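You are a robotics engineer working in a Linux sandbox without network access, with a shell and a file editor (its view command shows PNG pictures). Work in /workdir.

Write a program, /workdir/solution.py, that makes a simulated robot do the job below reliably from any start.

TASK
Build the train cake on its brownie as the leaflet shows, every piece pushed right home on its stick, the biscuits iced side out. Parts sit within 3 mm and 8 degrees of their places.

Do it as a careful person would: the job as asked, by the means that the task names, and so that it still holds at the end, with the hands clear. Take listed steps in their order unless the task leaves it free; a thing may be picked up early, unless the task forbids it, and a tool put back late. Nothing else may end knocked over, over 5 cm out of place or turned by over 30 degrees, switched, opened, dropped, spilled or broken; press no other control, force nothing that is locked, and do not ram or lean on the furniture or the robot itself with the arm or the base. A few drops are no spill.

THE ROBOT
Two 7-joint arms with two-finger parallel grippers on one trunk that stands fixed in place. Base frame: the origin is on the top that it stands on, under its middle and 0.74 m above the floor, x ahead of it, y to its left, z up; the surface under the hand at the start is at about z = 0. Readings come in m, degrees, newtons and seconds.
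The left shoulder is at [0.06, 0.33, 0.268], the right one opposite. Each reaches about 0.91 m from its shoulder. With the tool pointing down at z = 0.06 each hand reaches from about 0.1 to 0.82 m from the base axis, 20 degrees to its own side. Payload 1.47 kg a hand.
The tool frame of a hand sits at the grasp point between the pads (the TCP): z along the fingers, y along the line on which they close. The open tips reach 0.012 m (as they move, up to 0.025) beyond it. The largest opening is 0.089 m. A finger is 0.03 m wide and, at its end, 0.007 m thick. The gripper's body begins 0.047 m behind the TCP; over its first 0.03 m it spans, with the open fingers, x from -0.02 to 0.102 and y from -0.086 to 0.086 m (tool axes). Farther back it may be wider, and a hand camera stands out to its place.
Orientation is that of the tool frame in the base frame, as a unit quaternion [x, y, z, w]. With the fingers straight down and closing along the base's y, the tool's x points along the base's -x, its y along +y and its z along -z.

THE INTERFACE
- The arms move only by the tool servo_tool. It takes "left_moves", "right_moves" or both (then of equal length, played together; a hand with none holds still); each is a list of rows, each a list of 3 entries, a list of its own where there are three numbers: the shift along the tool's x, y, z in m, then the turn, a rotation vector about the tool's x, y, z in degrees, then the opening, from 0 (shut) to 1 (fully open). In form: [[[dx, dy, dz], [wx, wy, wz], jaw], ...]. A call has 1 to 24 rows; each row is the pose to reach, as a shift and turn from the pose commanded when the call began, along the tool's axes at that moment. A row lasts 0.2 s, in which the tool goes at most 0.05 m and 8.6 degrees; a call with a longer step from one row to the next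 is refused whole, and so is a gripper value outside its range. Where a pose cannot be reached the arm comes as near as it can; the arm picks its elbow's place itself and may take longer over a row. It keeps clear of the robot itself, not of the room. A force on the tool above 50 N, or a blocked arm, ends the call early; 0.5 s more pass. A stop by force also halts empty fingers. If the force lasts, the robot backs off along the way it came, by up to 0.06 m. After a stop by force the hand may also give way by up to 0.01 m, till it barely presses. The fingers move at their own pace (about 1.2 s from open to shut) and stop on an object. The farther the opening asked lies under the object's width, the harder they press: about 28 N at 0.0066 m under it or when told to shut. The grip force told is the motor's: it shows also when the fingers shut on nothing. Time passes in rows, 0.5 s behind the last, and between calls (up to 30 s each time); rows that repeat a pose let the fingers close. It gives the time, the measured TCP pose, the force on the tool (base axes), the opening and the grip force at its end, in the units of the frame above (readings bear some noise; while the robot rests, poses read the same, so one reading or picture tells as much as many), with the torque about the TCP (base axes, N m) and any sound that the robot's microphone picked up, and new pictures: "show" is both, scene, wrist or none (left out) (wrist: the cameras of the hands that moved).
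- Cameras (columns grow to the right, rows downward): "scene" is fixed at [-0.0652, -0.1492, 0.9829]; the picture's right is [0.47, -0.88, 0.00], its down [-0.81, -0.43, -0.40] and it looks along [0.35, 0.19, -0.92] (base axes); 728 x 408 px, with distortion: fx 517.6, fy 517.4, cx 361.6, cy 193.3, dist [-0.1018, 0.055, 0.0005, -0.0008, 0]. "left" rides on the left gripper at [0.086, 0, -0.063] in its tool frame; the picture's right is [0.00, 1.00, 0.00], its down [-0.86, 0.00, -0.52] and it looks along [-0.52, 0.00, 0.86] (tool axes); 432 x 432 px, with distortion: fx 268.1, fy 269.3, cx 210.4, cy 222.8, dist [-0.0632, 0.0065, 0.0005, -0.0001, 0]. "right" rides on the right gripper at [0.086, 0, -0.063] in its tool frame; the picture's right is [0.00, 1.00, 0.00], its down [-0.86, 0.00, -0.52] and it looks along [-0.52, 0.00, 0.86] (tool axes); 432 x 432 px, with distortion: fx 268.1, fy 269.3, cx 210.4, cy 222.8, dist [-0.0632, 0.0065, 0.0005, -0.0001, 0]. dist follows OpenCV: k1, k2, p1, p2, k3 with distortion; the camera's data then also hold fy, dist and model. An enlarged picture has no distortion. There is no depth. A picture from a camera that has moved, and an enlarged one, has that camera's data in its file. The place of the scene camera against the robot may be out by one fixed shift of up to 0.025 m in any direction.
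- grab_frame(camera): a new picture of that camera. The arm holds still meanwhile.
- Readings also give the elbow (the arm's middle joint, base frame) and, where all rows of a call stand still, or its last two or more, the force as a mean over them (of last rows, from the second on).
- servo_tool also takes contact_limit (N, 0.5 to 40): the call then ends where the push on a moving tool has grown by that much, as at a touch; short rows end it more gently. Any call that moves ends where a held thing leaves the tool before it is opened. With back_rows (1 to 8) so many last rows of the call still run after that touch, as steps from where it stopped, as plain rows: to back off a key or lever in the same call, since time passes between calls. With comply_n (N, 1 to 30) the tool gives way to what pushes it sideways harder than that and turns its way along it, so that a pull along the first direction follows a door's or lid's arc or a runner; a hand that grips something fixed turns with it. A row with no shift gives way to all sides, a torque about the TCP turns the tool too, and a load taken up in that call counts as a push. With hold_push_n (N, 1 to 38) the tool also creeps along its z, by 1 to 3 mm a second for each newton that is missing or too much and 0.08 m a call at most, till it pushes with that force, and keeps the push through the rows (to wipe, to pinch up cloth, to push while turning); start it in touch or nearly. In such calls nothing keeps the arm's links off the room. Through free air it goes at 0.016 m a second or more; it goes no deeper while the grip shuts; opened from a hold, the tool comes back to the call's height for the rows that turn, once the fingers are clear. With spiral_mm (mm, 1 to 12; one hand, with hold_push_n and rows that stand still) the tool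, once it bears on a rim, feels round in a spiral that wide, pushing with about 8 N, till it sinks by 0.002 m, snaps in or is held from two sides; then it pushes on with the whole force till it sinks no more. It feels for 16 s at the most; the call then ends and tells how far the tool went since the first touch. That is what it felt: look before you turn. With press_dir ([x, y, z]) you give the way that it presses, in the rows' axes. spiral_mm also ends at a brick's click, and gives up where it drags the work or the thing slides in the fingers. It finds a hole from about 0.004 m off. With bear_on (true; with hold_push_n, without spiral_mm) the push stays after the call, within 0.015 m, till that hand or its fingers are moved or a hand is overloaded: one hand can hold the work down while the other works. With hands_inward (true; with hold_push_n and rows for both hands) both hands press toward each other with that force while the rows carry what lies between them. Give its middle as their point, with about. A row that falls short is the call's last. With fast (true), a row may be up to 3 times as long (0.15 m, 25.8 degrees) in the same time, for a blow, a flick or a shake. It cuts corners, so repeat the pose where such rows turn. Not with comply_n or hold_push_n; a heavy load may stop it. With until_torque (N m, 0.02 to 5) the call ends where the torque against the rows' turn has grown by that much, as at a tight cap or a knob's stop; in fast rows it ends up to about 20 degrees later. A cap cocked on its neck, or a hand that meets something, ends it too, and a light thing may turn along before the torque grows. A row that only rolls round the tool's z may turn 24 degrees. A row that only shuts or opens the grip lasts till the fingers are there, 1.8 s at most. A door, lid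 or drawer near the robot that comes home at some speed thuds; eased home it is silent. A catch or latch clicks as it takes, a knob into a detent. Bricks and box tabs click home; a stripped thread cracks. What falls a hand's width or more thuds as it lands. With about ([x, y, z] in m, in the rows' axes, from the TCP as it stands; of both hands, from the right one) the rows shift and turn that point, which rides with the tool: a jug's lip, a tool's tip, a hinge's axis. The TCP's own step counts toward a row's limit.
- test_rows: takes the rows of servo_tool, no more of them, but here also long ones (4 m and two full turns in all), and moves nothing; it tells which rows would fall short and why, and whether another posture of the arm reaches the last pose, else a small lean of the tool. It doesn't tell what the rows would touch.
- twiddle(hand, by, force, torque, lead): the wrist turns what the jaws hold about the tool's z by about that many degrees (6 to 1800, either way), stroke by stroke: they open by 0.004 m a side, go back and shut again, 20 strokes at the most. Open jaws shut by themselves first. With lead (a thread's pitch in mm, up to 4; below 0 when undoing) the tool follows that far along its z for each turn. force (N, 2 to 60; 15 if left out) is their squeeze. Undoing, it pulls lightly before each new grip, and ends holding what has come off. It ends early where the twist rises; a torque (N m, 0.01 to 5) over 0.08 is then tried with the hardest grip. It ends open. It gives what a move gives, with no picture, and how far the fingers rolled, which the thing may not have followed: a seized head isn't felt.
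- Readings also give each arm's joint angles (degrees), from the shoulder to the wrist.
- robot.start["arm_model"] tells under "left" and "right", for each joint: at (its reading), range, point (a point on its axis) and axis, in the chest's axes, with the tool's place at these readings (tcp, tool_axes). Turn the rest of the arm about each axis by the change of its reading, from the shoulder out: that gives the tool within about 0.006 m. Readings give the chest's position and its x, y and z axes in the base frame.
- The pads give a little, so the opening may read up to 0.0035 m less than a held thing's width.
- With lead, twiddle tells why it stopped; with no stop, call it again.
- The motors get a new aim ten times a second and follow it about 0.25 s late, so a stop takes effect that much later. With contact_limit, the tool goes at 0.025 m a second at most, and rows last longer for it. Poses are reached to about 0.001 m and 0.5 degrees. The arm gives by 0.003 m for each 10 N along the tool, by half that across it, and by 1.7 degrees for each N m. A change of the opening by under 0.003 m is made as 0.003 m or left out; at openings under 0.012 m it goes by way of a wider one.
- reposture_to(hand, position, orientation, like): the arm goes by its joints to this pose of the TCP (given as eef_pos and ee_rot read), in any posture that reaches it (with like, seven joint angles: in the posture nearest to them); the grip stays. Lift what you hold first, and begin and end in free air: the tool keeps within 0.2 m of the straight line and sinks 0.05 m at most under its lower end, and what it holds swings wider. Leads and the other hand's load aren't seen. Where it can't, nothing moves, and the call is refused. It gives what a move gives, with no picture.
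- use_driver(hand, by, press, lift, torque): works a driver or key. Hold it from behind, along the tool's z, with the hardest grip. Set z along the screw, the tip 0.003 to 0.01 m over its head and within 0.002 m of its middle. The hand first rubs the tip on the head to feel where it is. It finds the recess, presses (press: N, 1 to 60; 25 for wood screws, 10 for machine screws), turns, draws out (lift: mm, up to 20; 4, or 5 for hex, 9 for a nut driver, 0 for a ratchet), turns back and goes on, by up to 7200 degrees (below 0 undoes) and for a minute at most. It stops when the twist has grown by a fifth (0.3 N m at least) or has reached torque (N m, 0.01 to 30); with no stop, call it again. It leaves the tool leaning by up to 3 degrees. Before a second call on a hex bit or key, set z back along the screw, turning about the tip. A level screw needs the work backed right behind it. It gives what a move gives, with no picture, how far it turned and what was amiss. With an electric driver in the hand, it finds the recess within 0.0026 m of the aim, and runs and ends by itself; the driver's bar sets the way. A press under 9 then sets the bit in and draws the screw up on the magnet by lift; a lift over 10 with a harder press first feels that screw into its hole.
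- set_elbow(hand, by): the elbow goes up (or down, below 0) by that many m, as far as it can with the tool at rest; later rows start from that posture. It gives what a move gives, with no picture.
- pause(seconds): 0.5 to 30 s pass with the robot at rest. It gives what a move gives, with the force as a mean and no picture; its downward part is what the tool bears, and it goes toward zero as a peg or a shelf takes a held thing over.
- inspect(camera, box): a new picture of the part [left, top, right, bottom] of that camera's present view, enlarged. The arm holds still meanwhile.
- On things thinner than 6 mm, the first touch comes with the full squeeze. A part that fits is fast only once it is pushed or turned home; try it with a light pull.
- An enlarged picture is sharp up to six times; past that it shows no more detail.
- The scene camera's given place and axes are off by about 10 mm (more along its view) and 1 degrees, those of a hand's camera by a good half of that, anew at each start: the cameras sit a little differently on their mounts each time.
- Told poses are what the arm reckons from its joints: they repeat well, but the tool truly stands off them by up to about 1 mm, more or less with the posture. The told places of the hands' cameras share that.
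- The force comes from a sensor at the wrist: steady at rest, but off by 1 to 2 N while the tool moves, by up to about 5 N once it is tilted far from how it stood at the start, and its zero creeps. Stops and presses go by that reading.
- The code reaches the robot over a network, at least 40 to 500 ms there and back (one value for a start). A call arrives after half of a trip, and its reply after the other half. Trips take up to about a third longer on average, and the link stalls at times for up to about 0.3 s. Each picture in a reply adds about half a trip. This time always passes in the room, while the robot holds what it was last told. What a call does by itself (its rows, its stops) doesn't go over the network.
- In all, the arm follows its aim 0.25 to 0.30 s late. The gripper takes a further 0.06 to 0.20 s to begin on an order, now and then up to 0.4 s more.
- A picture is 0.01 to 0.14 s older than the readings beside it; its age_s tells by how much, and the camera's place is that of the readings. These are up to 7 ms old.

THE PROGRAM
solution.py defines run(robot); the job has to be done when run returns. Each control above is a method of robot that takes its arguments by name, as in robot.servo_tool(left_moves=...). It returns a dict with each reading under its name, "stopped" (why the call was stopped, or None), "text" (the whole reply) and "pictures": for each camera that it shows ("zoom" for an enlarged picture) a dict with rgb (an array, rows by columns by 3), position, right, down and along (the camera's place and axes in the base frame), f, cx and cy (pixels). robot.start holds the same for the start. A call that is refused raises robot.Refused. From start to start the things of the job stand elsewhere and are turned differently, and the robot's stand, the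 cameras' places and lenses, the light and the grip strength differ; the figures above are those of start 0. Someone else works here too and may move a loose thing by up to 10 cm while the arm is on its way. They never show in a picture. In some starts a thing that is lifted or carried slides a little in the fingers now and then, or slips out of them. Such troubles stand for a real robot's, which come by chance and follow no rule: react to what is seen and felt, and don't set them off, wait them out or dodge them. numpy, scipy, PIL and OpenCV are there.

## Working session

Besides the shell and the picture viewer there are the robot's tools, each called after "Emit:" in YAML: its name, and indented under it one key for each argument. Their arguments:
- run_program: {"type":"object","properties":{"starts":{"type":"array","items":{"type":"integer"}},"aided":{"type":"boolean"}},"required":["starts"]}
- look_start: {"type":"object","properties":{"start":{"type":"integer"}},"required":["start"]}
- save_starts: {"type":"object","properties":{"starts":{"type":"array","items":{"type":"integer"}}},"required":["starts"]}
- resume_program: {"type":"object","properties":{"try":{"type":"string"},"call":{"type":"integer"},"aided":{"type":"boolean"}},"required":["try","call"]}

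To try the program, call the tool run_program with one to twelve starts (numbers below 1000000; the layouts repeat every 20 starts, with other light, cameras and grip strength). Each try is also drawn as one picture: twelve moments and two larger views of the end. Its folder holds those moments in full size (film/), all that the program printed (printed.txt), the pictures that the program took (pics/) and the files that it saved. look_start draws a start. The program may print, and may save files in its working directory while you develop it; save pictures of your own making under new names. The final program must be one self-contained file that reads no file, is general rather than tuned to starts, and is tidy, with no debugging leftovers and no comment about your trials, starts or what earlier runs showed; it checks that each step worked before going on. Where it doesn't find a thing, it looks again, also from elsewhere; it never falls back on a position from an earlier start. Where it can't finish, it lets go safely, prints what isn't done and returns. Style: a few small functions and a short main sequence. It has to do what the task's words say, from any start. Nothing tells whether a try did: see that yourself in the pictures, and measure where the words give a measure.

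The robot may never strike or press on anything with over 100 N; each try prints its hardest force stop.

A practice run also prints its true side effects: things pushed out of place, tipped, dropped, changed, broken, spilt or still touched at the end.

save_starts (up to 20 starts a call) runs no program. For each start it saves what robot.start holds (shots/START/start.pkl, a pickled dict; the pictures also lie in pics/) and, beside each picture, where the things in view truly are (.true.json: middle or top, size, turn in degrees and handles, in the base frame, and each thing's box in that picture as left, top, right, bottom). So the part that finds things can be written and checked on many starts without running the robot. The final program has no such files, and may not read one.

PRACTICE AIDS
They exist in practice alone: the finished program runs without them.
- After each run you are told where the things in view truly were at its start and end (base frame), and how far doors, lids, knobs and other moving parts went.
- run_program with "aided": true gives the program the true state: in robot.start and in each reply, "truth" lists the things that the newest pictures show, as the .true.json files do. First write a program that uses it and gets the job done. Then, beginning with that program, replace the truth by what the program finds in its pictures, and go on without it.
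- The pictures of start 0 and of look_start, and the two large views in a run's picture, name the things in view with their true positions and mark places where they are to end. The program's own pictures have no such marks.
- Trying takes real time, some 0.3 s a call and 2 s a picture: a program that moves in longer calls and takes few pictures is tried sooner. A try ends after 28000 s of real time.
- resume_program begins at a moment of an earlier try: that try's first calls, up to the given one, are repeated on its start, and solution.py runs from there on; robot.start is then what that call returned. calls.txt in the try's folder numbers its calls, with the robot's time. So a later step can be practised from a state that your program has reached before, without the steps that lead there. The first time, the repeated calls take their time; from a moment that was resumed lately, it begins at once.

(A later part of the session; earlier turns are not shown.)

Emit:
run_program:
  starts: [90,91,92,93,94,95,96,97,98,99,100,101]

```text
start 90: the program ran to its end; ended at 957 s after 664 calls; force stops 0; side effects: none; picture: runs/052_start90/film.png
truly, at the start (base frame, m): brownie chassis middle [0.32, -0.087, 0.069], turned -92.0 degrees; small biscuit wheel middle [0.255, 0.083, 0.037], turned -95.0 degrees; large biscuit wheel middle [0.262, 0.168, 0.043], turned -95.0 degrees; ring sweet middle [0.268, 0.248, 0.035], turned -95.0 degrees; small biscuit wheel middle [0.23, -0.243, 0.037], turned -87.0 degrees; large biscuit wheel middle [0.235, -0.328, 0.043], turned -87.0 degrees; ring sweet middle [0.239, -0.408, 0.035], turned -87.0 degrees; swiss roll boiler middle [0.38, 0.131, 0.033], turned 71.0 degrees; chocolate biscuit middle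 [0.314, -0.404, 0.04], turned -87.0 degrees; cake cab middle [0.345, -0.246, 0.042], turned 42.0 degrees; chocolate roof middle [0.38, -0.325, 0.019], turned 3.0 degrees; wafer funnel middle [0.415, 0.209, 0.019], turned -85.0 degrees; gumdrop dome middle [0.311, -0.341, 0.028], turned 125.0 degrees; train cake leaflet middle [0.587, -0.113, 0.133], turned -88.0 degrees; second train cake board middle [0.315, -0.323, 0.016], turned -87.0 degrees; first train cake board middle [0.342, 0.162, 0.016], turned -95.0 degrees
truly, at the end (base frame, m): brownie chassis middle [0.322, -0.088, 0.069], turned -92.0 degrees; small biscuit wheel middle [0.276, -0.044, 0.036], turned 178.0 degrees; large biscuit wheel middle [0.38, -0.047, 0.042], turned 178.0 degrees; ring sweet middle [0.231, -0.064, 0.037], turned -92.0 degrees; small biscuit wheel middle [0.273, -0.13, 0.036], turned -2.0 degrees; large biscuit wheel middle [0.377, -0.133, 0.042], turned -2.0 degrees; ring sweet middle [0.23, -0.106, 0.038], turned 88.0 degrees; swiss roll boiler middle [0.288, -0.087, 0.081], turned -92.0 degrees; chocolate biscuit middle [0.24, -0.086, 0.082], turned -92.0 degrees; cake cab middle [0.382, -0.09, 0.09], turned 88.0 degrees; chocolate roof middle [0.382, -0.091, 0.135], turned 88.0 degrees; wafer funnel middle [0.27, -0.087, 0.117], turned -78.0 degrees; gumdrop dome middle [0.323, -0.089, 0.107], turned -143.0 degrees; second train cake board middle [0.315, -0.323, 0.016], turned -87.0 degrees

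start 91: the program ran to its end; ended at 143 s after 60 calls; force stops 0; side effects: none; picture: runs/052_start91/film.png
truly, at the start (base frame, m): brownie chassis middle [0.25, 0.064, 0.069], turned -91.0 degrees; small biscuit wheel middle [0.195, 0.23, 0.037], turned -90.0 degrees; large biscuit wheel middle [0.195, 0.315, 0.043], turned -90.0 degrees; ring sweet middle [0.195, 0.395, 0.035], turned -90.0 degrees; small biscuit wheel middle [0.189, -0.09, 0.037], turned -87.0 degrees; large biscuit wheel middle [0.193, -0.175, 0.043], turned -87.0 degrees; ring sweet middle [0.196, -0.254, 0.035], turned -87.0 degrees; swiss roll boiler middle [0.282, 0.255, 0.033], turned -113.0 degrees; chocolate biscuit middle [0.271, -0.251, 0.04], turned -87.0 degrees; cake cab middle [0.272, -0.078, 0.042], turned 74.0 degrees; chocolate roof middle [0.338, -0.173, 0.019], turned 3.0 degrees; wafer funnel middle [0.411, 0.27, 0.013], turned -95.0 degrees; gumdrop dome middle [0.268, -0.174, 0.028], turned -30.0 degrees; train cake leaflet middle [0.55, 0.072, 0.133], turned -90.0 degrees; first train cake board middle [0.275, 0.315, 0.016], turned -90.0 degrees; second train cake board middle [0.273, -0.171, 0.016], turned -87.0 degrees
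truly, at the end (base frame, m): brownie chassis middle [0.25, 0.064, 0.069], turned -91.0 degrees; small biscuit wheel middle [0.195, 0.23, 0.037], turned -90.0 degrees; large biscuit wheel middle [0.195, 0.315, 0.043], turned -90.0 degrees; ring sweet middle [0.195, 0.395, 0.035], turned -90.0 degrees; small biscuit wheel middle [0.189, -0.09, 0.037], turned -87.0 degrees; large biscuit wheel middle [0.193, -0.175, 0.043], turned -87.0 degrees; ring sweet middle [0.196, -0.254, 0.035], turned -87.0 degrees; swiss roll boiler middle [0.282, 0.255, 0.033], turned -113.0 degrees; chocolate biscuit middle [0.271, -0.251, 0.04], turned -87.0 degrees; cake cab middle [0.272, -0.078, 0.042], turned 74.0 degrees; chocolate roof middle [0.338, -0.173, 0.019], turned 3.0 degrees; wafer funnel middle [0.411, 0.27, 0.013], turned -95.0 degrees; gumdrop dome middle [0.268, -0.174, 0.028], turned -30.0 degrees; first train cake board middle [0.275, 0.315, 0.016], turned -90.0 degrees
Stopped: the brownie is not to be seen. Not done: front right wheel, rear right wheel, front left wheel, rear left wheel, right buffer, left buffer, boiler, boiler door, cab, roof, dome, funnel.

start 92: the program ran to its end; ended at 1918 s after 1033 calls; force stops 0; side effects: none; picture: runs/052_start92/film.png
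truly, at the start (base frame, m): brownie chassis middle [0.275, -0.077, 0.069], turned -102.0 degrees; small biscuit wheel middle [0.195, 0.08, 0.037], turned -90.0 degrees; large biscuit wheel middle [0.195, 0.165, 0.043], turned -90.0 degrees; ring sweet middle [0.195, 0.245, 0.035], turned -90.0 degrees; small biscuit wheel middle [0.197, -0.245, 0.037], turned -91.0 degrees; large biscuit wheel middle [0.196, -0.33, 0.043], turned -91.0 degrees; swiss roll boiler middle [0.378, 0.09, 0.033], turned 98.0 degrees; chocolate biscuit middle [0.27, -0.411, 0.04], turned -91.0 degrees; cake cab middle [0.337, -0.252, 0.042], turned -91.0 degrees; chocolate roof middle [0.381, -0.349, 0.019], turned -3.0 degrees; wafer funnel middle [0.27, 0.148, 0.019], turned 28.0 degrees; gumdrop dome middle [0.27, -0.255, 0.028], turned 173.0 degrees; train cake leaflet middle [0.555, -0.075, 0.133], turned -90.0 degrees; first train cake board middle [0.275, 0.165, 0.016], turned -90.0 degrees; second train cake board middle [0.276, -0.331, 0.016], turned -91.0 degrees
truly, at the end (base frame, m): brownie chassis middle [0.276, -0.078, 0.069], turned -102.0 degrees; small biscuit wheel middle [0.238, -0.027, 0.036], turned 168.0 degrees; large biscuit wheel middle [0.34, -0.047, 0.042], turned 168.0 degrees; ring sweet middle [0.19, -0.039, 0.037], turned -102.0 degrees; small biscuit wheel middle [0.221, -0.111, 0.036], turned -12.0 degrees; large biscuit wheel middle [0.323, -0.132, 0.042], turned -12.0 degrees; ring sweet middle [0.182, -0.081, 0.037], turned -102.0 degrees; swiss roll boiler middle [0.244, -0.072, 0.081], turned -101.0 degrees; chocolate biscuit middle [0.196, -0.062, 0.082], turned -102.0 degrees; cake cab middle [0.334, -0.09, 0.09], turned -101.0 degrees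; chocolate roof middle [0.335, -0.09, 0.135], turned 79.0 degrees; wafer funnel middle [0.225, -0.068, 0.117], turned -162.0 degrees; gumdrop dome middle [0.278, -0.079, 0.107], turned -170.0 degrees; second train cake board middle [0.276, -0.331, 0.016], turned -91.0 degrees

start 93: the program ran to its end; ended at 1092 s after 706 calls; force stops 0; side effects: none; picture: runs/052_start93/film.png
truly, at the start (base frame, m): brownie chassis middle [0.262, 0.024, 0.069], turned -92.0 degrees; small biscuit wheel middle [0.184, 0.183, 0.037], turned -93.0 degrees; large biscuit wheel middle [0.188, 0.268, 0.043], turned -93.0 degrees; ring sweet middle [0.191, 0.348, 0.035], turned -93.0 degrees; small biscuit wheel middle [0.207, -0.14, 0.037], turned -86.0 degrees; large biscuit wheel middle [0.212, -0.225, 0.043], turned -86.0 degrees; ring sweet middle [0.217, -0.305, 0.035], turned -86.0 degrees; swiss roll boiler middle [0.292, 0.254, 0.033], turned 91.0 degrees; chocolate biscuit middle [0.292, -0.3, 0.04], turned -86.0 degrees; cake cab middle [0.27, -0.232, 0.042], turned 81.0 degrees; chocolate roof middle [0.345, -0.188, 0.019], turned 102.0 degrees; wafer funnel middle [0.396, 0.35, 0.013], turned -102.0 degrees; gumdrop dome middle [0.328, -0.289, 0.028], turned -10.0 degrees; train cake leaflet middle [0.536, 0.04, 0.133], turned -90.0 degrees; first train cake board middle [0.268, 0.264, 0.016], turned -93.0 degrees; second train cake board middle [0.292, -0.22, 0.016], turned -86.0 degrees
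truly, at the end (base frame, m): brownie chassis middle [0.263, 0.02, 0.069], turned -93.0 degrees; small biscuit wheel middle [0.219, 0.065, 0.036], turned 177.0 degrees; large biscuit wheel middle [0.322, 0.06, 0.042], turned 177.0 degrees; ring sweet middle [0.173, 0.045, 0.037], turned 87.0 degrees; small biscuit wheel middle [0.214, -0.021, 0.036], turned -3.0 degrees; large biscuit wheel middle [0.318, -0.026, 0.042], turned -3.0 degrees; ring sweet middle [0.171, 0.003, 0.037], turned -93.0 degrees; swiss roll boiler middle [0.231, 0.021, 0.081], turned -93.0 degrees; chocolate biscuit middle [0.182, 0.024, 0.082], turned -93.0 degrees; cake cab middle [0.324, 0.017, 0.09], turned 87.0 degrees; chocolate roof middle [0.323, 0.017, 0.135], turned 88.0 degrees; wafer funnel middle [0.212, 0.023, 0.117], turned 106.0 degrees; gumdrop dome middle [0.265, 0.02, 0.107], turned -162.0 degrees

start 94: the program ran to its end; ended at 1019 s after 668 calls; force stops 0; side effects: none; picture: runs/052_start94/film.png
truly, at the start (base frame, m): brownie chassis middle [0.27, 0.025, 0.069], turned -90.0 degrees; small biscuit wheel middle [0.199, 0.185, 0.037], turned -94.0 degrees; large biscuit wheel middle [0.204, 0.269, 0.043], turned -94.0 degrees; ring sweet middle [0.209, 0.349, 0.035], turned -94.0 degrees; small biscuit wheel middle [0.199, -0.134, 0.037], turned -91.0 degrees; large biscuit wheel middle [0.198, -0.219, 0.043], turned -91.0 degrees; ring sweet middle [0.197, -0.299, 0.035], turned -91.0 degrees; swiss roll boiler middle [0.362, 0.151, 0.033], turned 84.0 degrees; chocolate biscuit middle [0.272, -0.3, 0.04], turned -91.0 degrees; cake cab middle [0.36, -0.176, 0.042], turned -88.0 degrees; chocolate roof middle [0.26, -0.117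, 0.019], turned 95.0 degrees; wafer funnel middle [0.276, 0.265, 0.019], turned 172.0 degrees; gumdrop dome middle [0.388, -0.215, 0.019], turned 1.0 degrees; train cake leaflet middle [0.547, -0.004, 0.133], turned -89.0 degrees; second train cake board middle [0.278, -0.22, 0.016], turned -91.0 degrees; first train cake board middle [0.284, 0.264, 0.016], turned -94.0 degrees
truly, at the end (base frame, m): brownie chassis middle [0.274, 0.025, 0.069], turned -89.0 degrees; small biscuit wheel middle [0.226, 0.068, 0.036], turned -179.0 degrees; large biscuit wheel middle [0.33, 0.069, 0.042], turned -179.0 degrees; ring sweet middle [0.182, 0.045, 0.037], turned 91.0 degrees; small biscuit wheel middle [0.228, -0.018, 0.036], turned 1.0 degrees; large biscuit wheel middle [0.332, -0.017, 0.042], turned 1.0 degrees; ring sweet middle [0.183, 0.003, 0.037], turned -89.0 degrees; swiss roll boiler middle [0.241, 0.025, 0.081], turned -90.0 degrees; chocolate biscuit middle [0.193, 0.025, 0.082], turned -90.0 degrees; cake cab middle [0.334, 0.027, 0.09], turned -89.0 degrees; chocolate roof middle [0.335, 0.027, 0.135], turned 91.0 degrees; wafer funnel middle [0.221, 0.024, 0.117], turned -75.0 degrees; gumdrop dome middle [0.276, 0.025, 0.107], turned 95.0 degrees

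start 95: the program ran to its end; ended at 986 s after 669 calls; force stops 0; side effects: none; picture: runs/052_start95/film.png
truly, at the start (base frame, m): brownie chassis middle [0.255, 0.093, 0.069], turned -88.0 degrees; small biscuit wheel middle [0.195, 0.23, 0.037], turned -90.0 degrees; large biscuit wheel middle [0.195, 0.315, 0.043], turned -90.0 degrees; ring sweet middle [0.195, 0.395, 0.035], turned -90.0 degrees; small biscuit wheel middle [0.201, -0.087, 0.037], turned -86.0 degrees; large biscuit wheel middle [0.207, -0.172, 0.043], turned -86.0 degrees; ring sweet middle [0.213, -0.252, 0.035], turned -86.0 degrees; swiss roll boiler middle [0.286, 0.311, 0.033], turned -88.0 degrees; chocolate biscuit middle [0.288, -0.247, 0.04], turned -86.0 degrees; cake cab middle [0.279, -0.053, 0.042], turned 126.0 degrees; chocolate roof middle [0.382, -0.184, 0.019], turned 24.0 degrees; wafer funnel middle [0.28, 0.379, 0.019], turned 77.0 degrees; gumdrop dome middle [0.272, -0.195, 0.028], turned 82.0 degrees; train cake leaflet middle [0.535, 0.093, 0.133], turned -93.0 degrees; first train cake board middle [0.275, 0.315, 0.016], turned -90.0 degrees; second train cake board middle [0.287, -0.166, 0.016], turned -86.0 degrees
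truly, at the end (base frame, m): brownie chassis middle [0.256, 0.093, 0.069], turned -88.0 degrees; small biscuit wheel middle [0.207, 0.134, 0.036], turned -178.0 degrees; large biscuit wheel middle [0.311, 0.138, 0.042], turned -178.0 degrees; ring sweet middle [0.164, 0.11, 0.037], turned 92.0 degrees; small biscuit wheel middle [0.211, 0.048, 0.036], turned 2.0 degrees; large biscuit wheel middle [0.315, 0.052, 0.042], turned 2.0 degrees; ring sweet middle [0.165, 0.068, 0.037], turned 92.0 degrees; swiss roll boiler middle [0.223, 0.091, 0.081], turned -87.0 degrees; chocolate biscuit middle [0.175, 0.089, 0.082], turned -87.0 degrees; cake cab middle [0.316, 0.095, 0.09], turned 92.0 degrees; chocolate roof middle [0.316, 0.095, 0.135], turned -87.0 degrees; wafer funnel middle [0.205, 0.091, 0.117], turned -19.0 degrees; gumdrop dome middle [0.258, 0.094, 0.107], turned -42.0 degrees; first train cake board middle [0.275, 0.315, 0.016], turned -90.0 degrees

start 96: the program ran to its end; ended at 1289 s after 752 calls; force stops 0; side effects: none; picture: runs/052_start96/film.png
truly, at the start (base frame, m): brownie chassis middle [0.271, -0.018, 0.069], turned -86.0 degrees; small biscuit wheel middle [0.209, 0.131, 0.037], turned -85.0 degrees; large biscuit wheel middle [0.202, 0.216, 0.043], turned -85.0 degrees; ring sweet middle [0.195, 0.295, 0.035], turned -85.0 degrees; small biscuit wheel middle [0.202, -0.177, 0.037], turned -96.0 degrees; large biscuit wheel middle [0.193, -0.262, 0.043], turned -96.0 degrees; ring sweet middle [0.184, -0.341, 0.035], turned -96.0 degrees; swiss roll boiler middle [0.367, 0.144, 0.033], turned -9.0 degrees; chocolate biscuit middle [0.259, -0.349, 0.04], turned -96.0 degrees; cake cab middle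 [0.351, -0.171, 0.042], turned 79.0 degrees; chocolate roof middle [0.337, -0.282, 0.019], turned -6.0 degrees; wafer funnel middle [0.289, 0.239, 0.019], turned -115.0 degrees; gumdrop dome middle [0.264, -0.196, 0.028], turned -62.0 degrees; train cake leaflet middle [0.532, -0.041, 0.133], turned -94.0 degrees; first train cake board middle [0.282, 0.222, 0.016], turned -85.0 degrees; second train cake board middle [0.273, -0.27, 0.016], turned -96.0 degrees
truly, at the end (base frame, m): brownie chassis middle [0.272, -0.018, 0.069], turned -86.0 degrees; small biscuit wheel middle [0.223, 0.022, 0.036], turned -176.0 degrees; large biscuit wheel middle [0.327, 0.029, 0.042], turned -176.0 degrees; ring sweet middle [0.18, -0.003, 0.037], turned -86.0 degrees; small biscuit wheel middle [0.228, -0.064, 0.036], turned 4.0 degrees; large biscuit wheel middle [0.332, -0.057, 0.042], turned 4.0 degrees; ring sweet middle [0.182, -0.045, 0.037], turned 94.0 degrees; swiss roll boiler middle [0.24, -0.02, 0.081], turned -86.0 degrees; chocolate biscuit middle [0.191, -0.024, 0.082], turned -86.0 degrees; cake cab middle [0.332, -0.015, 0.09], turned 94.0 degrees; chocolate roof middle [0.333, -0.014, 0.135], turned -86.0 degrees; wafer funnel middle [0.221, -0.022, 0.117], turned -23.0 degrees; gumdrop dome middle [0.274, -0.018, 0.107], turned 164.0 degrees

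start 97: the program ran to its end; ended at 1127 s after 769 calls; force stops 0; side effects: none; picture: runs/052_start97/film.png
truly, at the start (base frame, m): brownie chassis middle [0.313, -0.026, 0.069], turned -85.0 degrees; small biscuit wheel middle [0.229, 0.132, 0.037], turned -91.0 degrees; large biscuit wheel middle [0.231, 0.217, 0.043], turned -91.0 degrees; ring sweet middle [0.232, 0.297, 0.035], turned -91.0 degrees; small biscuit wheel middle [0.223, -0.2, 0.037], turned -81.0 degrees; large biscuit wheel middle [0.235, -0.284, 0.043], turned -81.0 degrees; ring sweet middle [0.247, -0.363, 0.035], turned -81.0 degrees; swiss roll boiler middle [0.315, 0.229, 0.033], turned -102.0 degrees; chocolate biscuit middle [0.321, -0.352, 0.04], turned -81.0 degrees; cake cab middle [0.41, -0.161, 0.042], turned 171.0 degrees; chocolate roof middle [0.326, -0.27, 0.019], turned 17.0 degrees; wafer funnel middle [0.418, 0.152, 0.017], turned 96.0 degrees; gumdrop dome middle [0.49, -0.299, 0.011], turned 156.0 degrees; train cake leaflet middle [0.587, -0.049, 0.133], turned -85.0 degrees; second train cake board middle [0.314, -0.272, 0.016], turned -81.0 degrees; first train cake board middle [0.311, 0.216, 0.016], turned -91.0 degrees
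truly, at the end (base frame, m): brownie chassis middle [0.315, -0.027, 0.069], turned -85.0 degrees; small biscuit wheel middle [0.264, 0.012, 0.036], turned -175.0 degrees; large biscuit wheel middle [0.368, 0.021, 0.042], turned -175.0 degrees; ring sweet middle [0.222, -0.015, 0.037], turned -85.0 degrees; small biscuit wheel middle [0.272, -0.074, 0.036], turned 5.0 degrees; large biscuit wheel middle [0.376, -0.065, 0.042], turned 5.0 degrees; ring sweet middle [0.226, -0.056, 0.037], turned 95.0 degrees; swiss roll boiler middle [0.283, -0.03, 0.081], turned -84.0 degrees; chocolate biscuit middle [0.234, -0.035, 0.082], turned -84.0 degrees; cake cab middle [0.375, -0.021, 0.09], turned -84.0 degrees; chocolate roof middle [0.375, -0.022, 0.135], turned 96.0 degrees; wafer funnel middle [0.264, -0.032, 0.117], turned -49.0 degrees; gumdrop dome middle [0.317, -0.027, 0.107], turned 107.0 degrees

start 98: the program ran to its end; ended at 1170 s after 680 calls; force stops 0; side effects: none; picture: runs/052_start98/film.png
truly, at the start (base frame, m): brownie chassis middle [0.335, -0.12, 0.069], turned -86.0 degrees; small biscuit wheel middle [0.245, 0.03, 0.037], turned -90.0 degrees; large biscuit wheel middle [0.245, 0.115, 0.043], turned -90.0 degrees; ring sweet middle [0.245, 0.195, 0.035], turned -90.0 degrees; small biscuit wheel middle [0.25, -0.281, 0.037], turned -86.0 degrees; large biscuit wheel middle [0.257, -0.365, 0.043], turned -86.0 degrees; ring sweet middle [0.263, -0.445, 0.035], turned -86.0 degrees; swiss roll boiler middle [0.391, 0.087, 0.033], turned -109.0 degrees; chocolate biscuit middle [0.337, -0.44, 0.04], turned -86.0 degrees; cake cab middle [0.318, -0.327, 0.042], turned -89.0 degrees; chocolate roof middle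 [0.405, -0.316, 0.019], turned -67.0 degrees; wafer funnel middle [0.294, 0.216, 0.019], turned 3.0 degrees; gumdrop dome middle [0.405, -0.387, 0.028], turned 155.0 degrees; second train cake board middle [0.336, -0.36, 0.016], turned -86.0 degrees; train cake leaflet middle [0.585, -0.148, 0.133], turned -91.0 degrees; first train cake board middle [0.325, 0.115, 0.016], turned -90.0 degrees
truly, at the end (base frame, m): brownie chassis middle [0.337, -0.12, 0.069], turned -87.0 degrees; small biscuit wheel middle [0.287, -0.08, 0.036], turned -177.0 degrees; large biscuit wheel middle [0.391, -0.073, 0.042], turned -177.0 degrees; ring sweet middle [0.244, -0.105, 0.038], turned -87.0 degrees; small biscuit wheel middle [0.292, -0.166, 0.036], turned 3.0 degrees; large biscuit wheel middle [0.396, -0.16, 0.042], turned 3.0 degrees; ring sweet middle [0.247, -0.147, 0.037], turned -87.0 degrees; swiss roll boiler middle [0.303, -0.122, 0.081], turned -87.0 degrees; chocolate biscuit middle [0.255, -0.124, 0.082], turned -87.0 degrees; cake cab middle [0.397, -0.117, 0.09], turned 94.0 degrees; chocolate roof middle [0.397, -0.116, 0.135], turned -86.0 degrees; wafer funnel middle [0.285, -0.123, 0.117], turned -148.0 degrees; gumdrop dome middle [0.338, -0.12, 0.107], turned -97.0 degrees; second train cake board middle [0.337, -0.359, 0.016], turned -86.0 degrees

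start 99: the program ran to its end; ended at 982 s after 669 calls; force stops 0; side effects: none; picture: runs/052_start99/film.png
truly, at the start (base frame, m): brownie chassis middle [0.325, 0.026, 0.069], turned -92.0 degrees; small biscuit wheel middle [0.25, 0.178, 0.037], turned -80.0 degrees; large biscuit wheel middle [0.236, 0.262, 0.043], turned -80.0 degrees; ring sweet middle [0.222, 0.341, 0.035], turned -80.0 degrees; small biscuit wheel middle [0.243, -0.127, 0.037], turned -89.0 degrees; large biscuit wheel middle [0.245, -0.212, 0.043], turned -89.0 degrees; ring sweet middle [0.246, -0.292, 0.035], turned -89.0 degrees; swiss roll boiler middle [0.339, 0.219, 0.033], turned 144.0 degrees; chocolate biscuit middle [0.321, -0.29, 0.04], turned -89.0 degrees; cake cab middle [0.301, -0.144, 0.042], turned 93.0 degrees; chocolate roof middle [0.39, -0.214, 0.019], turned 1.0 degrees; wafer funnel middle [0.44, 0.292, 0.013], turned -84.0 degrees; gumdrop dome middle [0.328, -0.229, 0.028], turned 2.0 degrees; second train cake board middle [0.325, -0.21, 0.016], turned -89.0 degrees; train cake leaflet middle [0.572, -0.01, 0.133], turned -89.0 degrees; first train cake board middle [0.315, 0.275, 0.016], turned -80.0 degrees
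truly, at the end (base frame, m): brownie chassis middle [0.325, 0.025, 0.069], turned -92.0 degrees; small biscuit wheel middle [0.28, 0.07, 0.036], turned 178.0 degrees; large biscuit wheel middle [0.384, 0.066, 0.042], turned 178.0 degrees; ring sweet middle [0.234, 0.05, 0.037], turned 88.0 degrees; small biscuit wheel middle [0.276, -0.016, 0.036], turned -2.0 degrees; large biscuit wheel middle [0.38, -0.02, 0.042], turned -2.0 degrees; ring sweet middle [0.233, 0.008, 0.037], turned -92.0 degrees; swiss roll boiler middle [0.292, 0.026, 0.081], turned -92.0 degrees; chocolate biscuit middle [0.243, 0.028, 0.082], turned -92.0 degrees; cake cab middle [0.385, 0.023, 0.09], turned 87.0 degrees; chocolate roof middle [0.385, 0.022, 0.135], turned 87.0 degrees; wafer funnel middle [0.273, 0.027, 0.117], turned -87.0 degrees; gumdrop dome middle [0.326, 0.025, 0.107], turned -130.0 degrees

start 100: the program ran to its end; ended at 1073 s after 724 calls; force stops 0; side effects: none; picture: runs/052_start100/film.png
truly, at the start (base frame, m): brownie chassis middle [0.253, 0.019, 0.069], turned -89.0 degrees; small biscuit wheel middle [0.208, 0.186, 0.037], turned -94.0 degrees; large biscuit wheel middle [0.214, 0.27, 0.043], turned -94.0 degrees; ring sweet middle [0.219, 0.35, 0.035], turned -94.0 degrees; small biscuit wheel middle [0.195, -0.133, 0.037], turned -92.0 degrees; large biscuit wheel middle [0.192, -0.218, 0.043], turned -92.0 degrees; ring sweet middle [0.189, -0.298, 0.035], turned -92.0 degrees; swiss roll boiler middle [0.277, 0.355, 0.033], turned -10.0 degrees; chocolate biscuit middle [0.264, -0.301, 0.04], turned -92.0 degrees; cake cab middle [0.313, -0.115, 0.042], turned 125.0 degrees; chocolate roof middle [0.377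, -0.226, 0.019], turned 58.0 degrees; wafer funnel middle [0.26, 0.228, 0.019], turned 11.0 degrees; gumdrop dome middle [0.375, -0.309, 0.028], turned 13.0 degrees; train cake leaflet middle [0.539, -0.007, 0.133], turned -90.0 degrees; second train cake board middle [0.272, -0.221, 0.016], turned -92.0 degrees; first train cake board middle [0.293, 0.265, 0.016], turned -94.0 degrees
truly, at the end (base frame, m): brownie chassis middle [0.256, 0.019, 0.069], turned -88.0 degrees; small biscuit wheel middle [0.207, 0.061, 0.036], turned -178.0 degrees; large biscuit wheel middle [0.311, 0.065, 0.042], turned -178.0 degrees; ring sweet middle [0.163, 0.037, 0.037], turned -88.0 degrees; small biscuit wheel middle [0.21, -0.026, 0.036], turned 3.0 degrees; large biscuit wheel middle [0.314, -0.023, 0.042], turned 2.0 degrees; ring sweet middle [0.165, -0.005, 0.037], turned -88.0 degrees; swiss roll boiler middle [0.223, 0.018, 0.081], turned -88.0 degrees; chocolate biscuit middle [0.174, 0.016, 0.082], turned -88.0 degrees; cake cab middle [0.315, 0.022, 0.09], turned 91.0 degrees; chocolate roof middle [0.315, 0.021, 0.135], turned 92.0 degrees; wafer funnel middle [0.204, 0.017, 0.117], turned -120.0 degrees; gumdrop dome middle [0.258, 0.019, 0.107], turned -147.0 degrees

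start 101: the program ran to its end; ended at 1244 s after 801 calls; force stops 0; side effects: none; picture: runs/052_start101/film.png
truly, at the start (base frame, m): brownie chassis middle [0.313, -0.066, 0.069], turned -90.0 degrees; small biscuit wheel middle [0.267, 0.082, 0.037], turned -83.0 degrees; large biscuit wheel middle [0.258, 0.166, 0.043], turned -83.0 degrees; ring sweet middle [0.249, 0.246, 0.035], turned -83.0 degrees; small biscuit wheel middle [0.245, -0.23, 0.037], turned -90.0 degrees; large biscuit wheel middle [0.245, -0.315, 0.043], turned -90.0 degrees; ring sweet middle [0.245, -0.395, 0.035], turned -90.0 degrees; swiss roll boiler middle [0.382, 0.102, 0.033], turned 150.0 degrees; chocolate biscuit middle [0.32, -0.395, 0.04], turned -90.0 degrees; cake cab middle [0.311, -0.203, 0.042], turned 61.0 degrees; chocolate roof middle [0.438, -0.268, 0.019], turned 67.0 degrees; wafer funnel middle [0.358, 0.229, 0.019], turned -117.0 degrees; gumdrop dome middle [0.292, -0.27, 0.028], turned -39.0 degrees; train cake leaflet middle [0.598, 0.017, 0.133], turned -88.0 degrees; second train cake board middle [0.325, -0.315, 0.016], turned -90.0 degrees; first train cake board middle [0.337, 0.175, 0.016], turned -83.0 degrees
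truly, at the end (base frame, m): brownie chassis middle [0.314, -0.066, 0.069], turned -90.0 degrees; small biscuit wheel middle [0.267, -0.024, 0.036], turned -180.0 degrees; large biscuit wheel middle [0.371, -0.023, 0.042], turned -180.0 degrees; ring sweet middle [0.223, -0.046, 0.038], turned -90.0 degrees; small biscuit wheel middle [0.268, -0.11, 0.036], turned 0.0 degrees; large biscuit wheel middle [0.372, -0.109, 0.042], turned 0.0 degrees; ring sweet middle [0.223, -0.088, 0.037], turned 90.0 degrees; swiss roll boiler middle [0.281, -0.067, 0.081], turned 91.0 degrees; chocolate biscuit middle [0.233, -0.068, 0.08], turned -89.0 degrees; cake cab middle [0.374, -0.067, 0.09], turned 90.0 degrees; chocolate roof middle [0.374, -0.066, 0.135], turned 90.0 degrees; wafer funnel middle [0.263, -0.066, 0.117], turned -46.0 degrees; gumdrop dome middle [0.316, -0.067, 0.107], turned 42.0 degrees
```

```bash
cd /workdir; cat runs/052_start91/log.txt; ls runs/052_start91/pics | head -40; python dg.py 052 14 | cut -c1-220
```

```text
threads 1 1
  17       flips 0.71 0.56 0.65
  40 calibrated left 0.42 @[264.3 55.2 71.9] [11.0 -5.4 7.0]
  48       flips 0.69 0.54 0.61
  75 calibrated left 0.38 @[260.1 54.2 72.5] [8.2 16.9 11.8]
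  82       flips 0.74 0.56 0.63
 112 calibrated left 0.44 @[259.4 58.4 70.7] [3.5 -8.3 9.9]
 120       flips 0.72 0.53 0.64
 158 calibrated left 0.37 @[264.1 51.7 67.5] [16.5 -8.1 9.6]
 171       flips 0.71 0.56 0.66
 207 calibrated left 0.42 @[264.5 55.0 71.5] [11.4 -4.4 8.0]
000_left.json
000_left.png
000_right.json
000_right.png
000_scene.json
000_scene.png
007_left.json
007_left.png
010_left.json
010_left.png
012_left.json
012_left.png
015_left.json
015_left.png
017_left.json
017_left.png
020_left.json
020_left.png
023_left.json
023_left.png
025_left.json
025_left.png
028_left.json
028_left.png
030_left.json
030_left.png
033_left.json
033_left.png
036_left.json
036_left.png
038_left.json
038_left.png
041_left.json
041_left.png
043_left.json
043_left.png
046_left.json
046_left.png
049_left.json
049_left.png
052_start90      6
   715|rear right w| confirm ring sweet 0.37 @[267.7 247.7 34.7] d<[0.5 0.1 0.2] [0.0 -0.2 0.3]>
   816|front left w| confirm ring sweet 0.39 @[239.5 -408.2 35.0] d<[-0.2 -0.1 -0.1] [0.1 -0.6 0.6]>
  1002|right buffer| confirm ring sweet 0.34 @[268.5 248.9 35.6] d<[-0.1 0.3 -0.1] [0.0 0.1 -0.8]>
  1393|boiler| in hand 0.83 12 @[8.5 -0.2 8.4] d<[0.2 0.0 2.9] [-1.7 0.1 0.1]> 1.90
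  1636|cab| no plan 1 2
  1695|cab| felt to 6.80
052_start91  207 1
    40|| calibrated left 0.42 @[264.3 55.2 71.9] [11.0 -5.4 7.0]
052_start92      51
   658|front right | confirm ring sweet 0.44 @[193.3 243.4 35.7] d<[-1.4 -0.7 -0.8] [-0.0 -0.2 -0.4]>
   772|rear right w| confirm ring sweet 0.24 @[195.9 245.7 37.3] d<[1.2 1.6 0.8] [0.1 -0.2 0.6]>
  1004|rear left wh| confirm chocolate biscuit 0.33 @[270.3 -411.8 40.3] d<[1.1 0.5 -0.5] [-0.0 -1.5 0.9]>
  1436|boiler| in hand 0.83 12 @[8.1 0.2 6.6] d<[0.3 0.1 2.7] [0.3 -0.3 0.5]> 1.60
  1460|boiler| in hand 0.84 12 @[8.5 0.1 11.8] d<[0.5 -0.1 5.2] [-2.5 0.1 -0.1]> 2.10
  1693|cab| no plan 1 2
  1762|cab| felt to 6.80
  1945|dome| confirm gumdrop 0.03 @[269.6 -256.2 27.8] d<[-0.1 -0.0 0.0] [-0.0 -0.0 0.0]>
  1945|dome| TROUBLE the gumdrop has been moved
  1968|dome| recheck gumdrop 0.00 @[272.9 -246.5 28.7] d<[3.2 9.7 0.9] [-0.5 0.2 -0.0]>
  1987|dome| search gumdrop 0.63 @[213.7 -300.5 19.7]
  2001|dome| no plan 2 214
  2003|dome| no plan 2 206
  2003|dome| no plan 2 145
052_start93      11
   740|rear right w| confirm ring sweet 0.33 @[192.1 349.6 37.0] d<[0.0 0.7 0.3] [0.0 -0.1 0.2]>
   803|rear right w| in hand 0.86 6 @[-8.5 -0.0 18.4] d<[0.1 0.0 4.1] [0.0 1.4 0.8]> 18.50
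   840|rear right w| seated rear right wheel 0.95 1 <[0.0 -0.4 4.6] [0.1 0.7 0.0]> x2
   931|front left w| confirm ring sweet 0.43 @[216.4 -305.4 33.7] d<[2.3 -0.1 0.4] [0.1 -0.4 0.5]>
  1009|rear left wh| confirm gumdrop 0.40 @[330.1 -288.9 30.1] d<[2.8 -0.2 1.4] [-0.3 0.7 0.0]>
  1288|left buffer| in hand 0.96 1 @[12.0 -0.1 22.5] d<[-0.0 -0.1 1.3] [0.0 7.2 0.0]> 16.80
  1446|boiler| in hand 0.81 12 @[7.8 0.2 9.4] d<[0.4 0.0 5.0] [-5.8 0.2 -0.0]> 1.40
  1516|boiler door| confirm chocolate biscuit 0.41 @[290.9 -301.3 39.5] d<[-0.1 -0.1 -0.1] [-0.0 0.1 0.6]>
  1669|cab| no plan 1 2
  1727|cab| felt to 6.80
  1737|cab| seated cab 0.87 1 <[-0.0 -2.2 -1.9] [0.4 0.1 -0.1]>
052_start94      15
   675|front right | confirm ring sweet 0.33 @[210.0 349.5 35.4] d<[0.8 -0.1 0.1] [-0.0 -0.2 -0.3]>
   768|rear right w| confirm ring sweet 0.30 @[209.4 349.7 35.3] d<[0.2 0.1 0.0] [0.0 -0.3 0.6]>
   939|front left w| in hand 0.90 2 @[9.0 0.1 9.2] d<[-0.0 0.1 -3.7] [0.0 -0.5 -0.0]> 15.50
   979|rear left wh| confirm ring sweet 0.43 @[196.8 -299.7 35.5] d<[1.5 0.2 0.1] [-0.0 -0.4 -0.1]>
  1081|right buffer| confirm ring sweet 0.42 @[209.5 349.6 34.5] d<[0.1 -0.1 -0.1] [0.0 -0.0 0.2]>
  1199|left buffer| confirm ring sweet 0.40 @[196.5 -299.5 36.4] d<[0.2 -2.1 -0.7] [0.0 -0.4 0.8]>
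  1236|left buffer| in hand 0.85 6 @[11.7 -0.1 22.6] d<[0.0 -0.1 1.4] [-0.0 10.1 -0.2]> 16.20
  1383|boiler| in hand 0.76 12 @[8.2 -0.3 13.1] d<[0.1 -0.1 6.6] [-1.6 0.0 0.1]> 2.30
  1647|cab| no plan 1 2
  1710|cab| felt to 6.80
  1850|dome| no plan 2 695
  1854|dome| no plan 2 671
  1892|dome| no plan 1 23
  1933|dome| felt to 8.16
052_start95      6
   666|front right | confirm ring sweet 0.40 @[194.3 395.2 35.5] d<[0.6 -0.6 -0.3] [-0.0 -0.3 -0.4]>
   749|rear right w| confirm ring sweet 0.42 @[195.3 395.3 35.6] d<[1.6 -0.5 -0.2] [-0.0 0.1 -0.2]>
  1034|right buffer| confirm ring sweet 0.36 @[194.8 395.8 35.5] d<[-0.3 1.2 -0.3] [0.0 0.3 -1.3]>
  1140|left buffer| confirm ring sweet 0.43 @[213.5 -251.8 35.3] d<[0.5 -0.1 -0.1] [0.0 -0.2 0.3]>
  1532|cab| no plan 1 2
  1582|cab| felt to 6.80
052_start96      19
   749|rear right w| confirm ring sweet 0.42 @[195.4 296.9 35.6] d<[0.4 1.5 0.6] [0.0 0.1 0.3]>
   876|front left w| confirm ring sweet 0.43 @[184.6 -342.0 34.7] d<[0.8 -0.7 0.4] [-0.0 -0.3 -0.2]>
   931|front left w| in hand 0.92 3 @[9.1 0.1 7.2] d<[-0.0 0.1 -5.1] [-0.0 0.3 -0.1]> 17.50
  1222|left buffer| confirm ring sweet 0.37 @[184.4 -341.7 34.0] d<[0.2 -0.6 -0.3] [-0.0 -0.3 0.1]>
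  1228|left buffer| no plan 2 1742
  1267|left buffer| no plan 1 15
  1292|left buffer| in hand 0.90 2 @[-7.5 0.4 18.8] d<[-0.1 0.3 -2.9] [-0.0 2.3 -0.1]> 16.80
  1321|left buffer| felt to 6.46
  1329|left buffer| seated left buffer 0.92 2 <[0.1 0.1 -7.6] [0.1 -0.5 -0.0]> x2
  1399|left buffer| in hand 0.52 6 @[12.1 0.1 14.1] d<[-0.0 0.1 -0.4] [-0.0 -0.3 -0.0]> 21.60
  1467|boiler| confirm boiler 0.09 @[367.0 145.1 32.9] d<[-0.2 0.4 0.0] [-0.1 0.0 -0.5]>
  1467|boiler| TROUBLE the boiler has been moved
  1541|boiler| in hand 0.82 12 @[7.5 0.2 7.6] d<[-0.3 -0.1 4.3] [2.0 -0.2 0.0]> 2.60
  1800|cab| no plan 1 2
052_start97      20
   646|front right | confirm ring sweet 0.39 @[230.9 296.8 34.7] d<[0.9 -0.1 0.3] [-0.0 0.1 -0.5]>
   732|rear right w| confirm ring sweet 0.32 @[231.4 297.2 34.8] d<[1.5 0.4 0.4] [0.0 0.0 0.0]>
   834|front left w| confirm ring sweet 0.37 @[249.2 -362.7 34.3] d<[0.9 1.4 -0.7] [0.1 -0.2 0.6]>
   930|rear left wh| confirm ring sweet 0.42 @[246.8 -363.4 34.6] d<[-1.5 0.7 -0.5] [0.0 -0.2 -0.4]>
   941|rear left wh| TROUBLE the large wheel has been moved
  1242|left buffer| seated left buffer 0.74 5 <[0.1 -0.1 -2.2] [0.1 2.0 -0.0]>
  1297|boiler| confirm boiler 0.07 @[315.3 229.2 32.5] d<[0.2 -0.2 0.2] [-0.1 -0.2 0.1]>
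  1297|boiler| TROUBLE the boiler has been moved
  1321|boiler| recheck boiler 0.00 @[320.5 228.4 36.2] d<[5.5 -0.8 3.7] [0.0 0.6 1.9]>
  1341|boiler| search boiler 0.73 @[318.5 157.6 32.0]
  1385|boiler| in hand 0.78 12 @[8.3 0.2 9.2] d<[-0.1 0.2 6.2] [-0.8 0.4 -0.2]> 1.70
  1400|boiler| in hand 0.81 12 @[7.8 0.2 11.9] d<[-0.5 -0.0 2.7] [-1.7 0.2 0.1]> 1.80
  1630|cab| no plan 1 2
  1697|cab| felt to 6.80
052_start98      9
   642|front right | confirm ring sweet 0.37 @[244.6 195.5 35.5] d<[0.0 0.7 0.4] [0.0 0.1 0.2]>
   692|front right | in hand 0.94 2 @[9.4 -0.4 9.1] d<[-0.0 -0.5 -2.9] [0.0 0.2 0.1]> 17.90
   749|rear right w| confirm ring sweet 0.41 @[245.4 194.5 35.0] d<[0.8 -0.4 -0.0] [-0.0 0.1 -0.1]>
   865|front left w| confirm large wheel 0.44 @[257.1 -365.3 42.8] d<[0.3 0.4 -0.1] [0.0 -0.4 -0.4]>
  1087|right buffer| confirm ring sweet 0.43 @[245.6 196.2 35.9] d<[0.3 1.0 0.2] [0.0 -0.2 -0.1]>
  1221|left buffer| confirm ring sweet 0.40 @[263.3 -444.8 33.9] d<[0.4 -0.1 -0.0] [0.0 -0.1 0.3]>
  1418|boiler| in hand 0.80 12 @[8.4 -0.4 6.3] d<[-0.4 0.2 2.9] [5.2 -0.3 0.2]> 1.90
  1677|cab| no plan 1 2
  1699|cab| in hand 0.91 1 @[0.7 -0.3 43.9] d<[0.3 0.2 6.6] [0.1 0.8 -0.0]> 2.90
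052_start99      7
   929|rear left wh| confirm ring sweet 0.32 @[246.8 -292.9 34.7] d<[2.1 -0.2 0.4] [0.0 -0.4 -0.1]>
  1132|left buffer| confirm ring sweet 0.36 @[245.8 -292.3 35.0] d<[0.4 -0.3 0.2] [-0.1 0.1 -0.7]>
  1165|left buffer| in hand 0.91 1 @[12.1 -0.0 22.3] d<[0.1 -0.0 1.0] [-0.0 6.1 -0.5]> 16.40
  1303|boiler| in hand 0.85 12 @[7.9 0.3 10.7] d<[-0.0 0.1 5.5] [2.2 0.1 0.1]> 2.40
  1350|boiler| felt to 3.00
  1513|cab| no plan 1 2
  1569|cab| felt to 6.80
052_start100      17
   753|rear right w| confirm ring sweet 0.38 @[218.8 349.2 34.9] d<[-0.3 -1.0 0.2] [0.0 -0.3 0.6]>
   857|front left w| confirm ring sweet 0.40 @[188.8 -299.1 35.3] d<[-0.0 -0.9 0.4] [-0.0 -0.3 -0.0]>
  1229|left buffer| in hand 0.94 1 @[11.1 0.2 22.4] d<[0.1 0.2 1.6] [0.0 7.2 0.3]> 21.60
  1368|boiler| in hand 0.82 12 @[7.8 0.1 12.9] d<[-0.2 0.0 4.8] [1.2 0.1 0.2]> 2.30
  1598|cab| no plan 1 2
  1654|cab| felt to 6.80
  1680|roof| confirm gumdrop 0.20 @[373.7 -309.1 41.7] d<[0.5 -2.5 -0.5] [-0.2 0.0 -0.1]>
  1858|dome| in hand 0.62 12 @[1.3 0.1 33.1] d<[-6.5 0.1 2.8] [0.3 -26.2 -0.1]> 9.10
  1874|dome| in hand 0.87 12 @[-2.1 0.1 35.0] d<[-3.4 -0.0 1.9] [-0.4 -33.3 -0.2]> 8.70
  1874|dome| TROUBLE the stick of the gumdrop is not to be seen
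  1877|dome| no plan 1 1
  1877|dome| no plan 1 2
  1877|dome| no plan 1 7
  1927|dome| no plan 2 678
052_start101      21
   654|front right | confirm ring sweet 0.42 @[247.4 244.8 34.5] d<[0.5 -0.9 -0.5] [-0.0 0.2 0.1]>
   745|rear right w| confirm ring sweet 0.42 @[249.4 246.5 35.6] d<[2.6 0.8 0.6] [-0.1 -0.1 -0.5]>
  1035|right buffer| confirm ring sweet 0.39 @[248.5 245.4 34.0] d<[-0.2 0.2 -0.1] [-0.0 0.1 -0.9]>
  1148|left buffer| confirm ring sweet 0.40 @[244.9 -395.8 35.8] d<[-0.1 -1.8 -0.5] [-0.0 0.2 0.9]>
  1250|left buffer| seated left buffer 0.65 5 <[0.1 0.5 -1.8] [-0.0 0.1 0.0]>
  1320|boiler| in hand 0.42 12 @[9.3 0.2 -6.6] d<[0.6 0.2 -8.4] [-2.5 6.5 -0.3]> 0.10
  1328|boiler| no plan 1 1
  1343|boiler| in hand 0.00 12 @[-2.7 0.2 -7.7] d<[-10.8 0.0 2.4] [0.5 25.6 -0.1]> 0.00
  1343|boiler| TROUBLE the boiler is not to be seen in the fingers
  1356|boiler| seated boiler 0.32 5 <[-0.8 -0.8 8.6] [0.1 -1.7 0.4]> x2
  1397|boiler| recheck boiler 0.08 @[286.8 -64.2 77.1] d<[6.2 2.1 -2.5] [-0.5 -2.9 -1.8]>
  1422|boiler| search boiler 0.70 @[376.8 103.2 31.7]
  1456|boiler| confirm boiler 0.06 @[378.6 102.4 31.9] d<[0.3 -0.7 0.3] [-0.2 0.4 0.6]>
  1456|boiler| TROUBLE the boiler has been moved
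```

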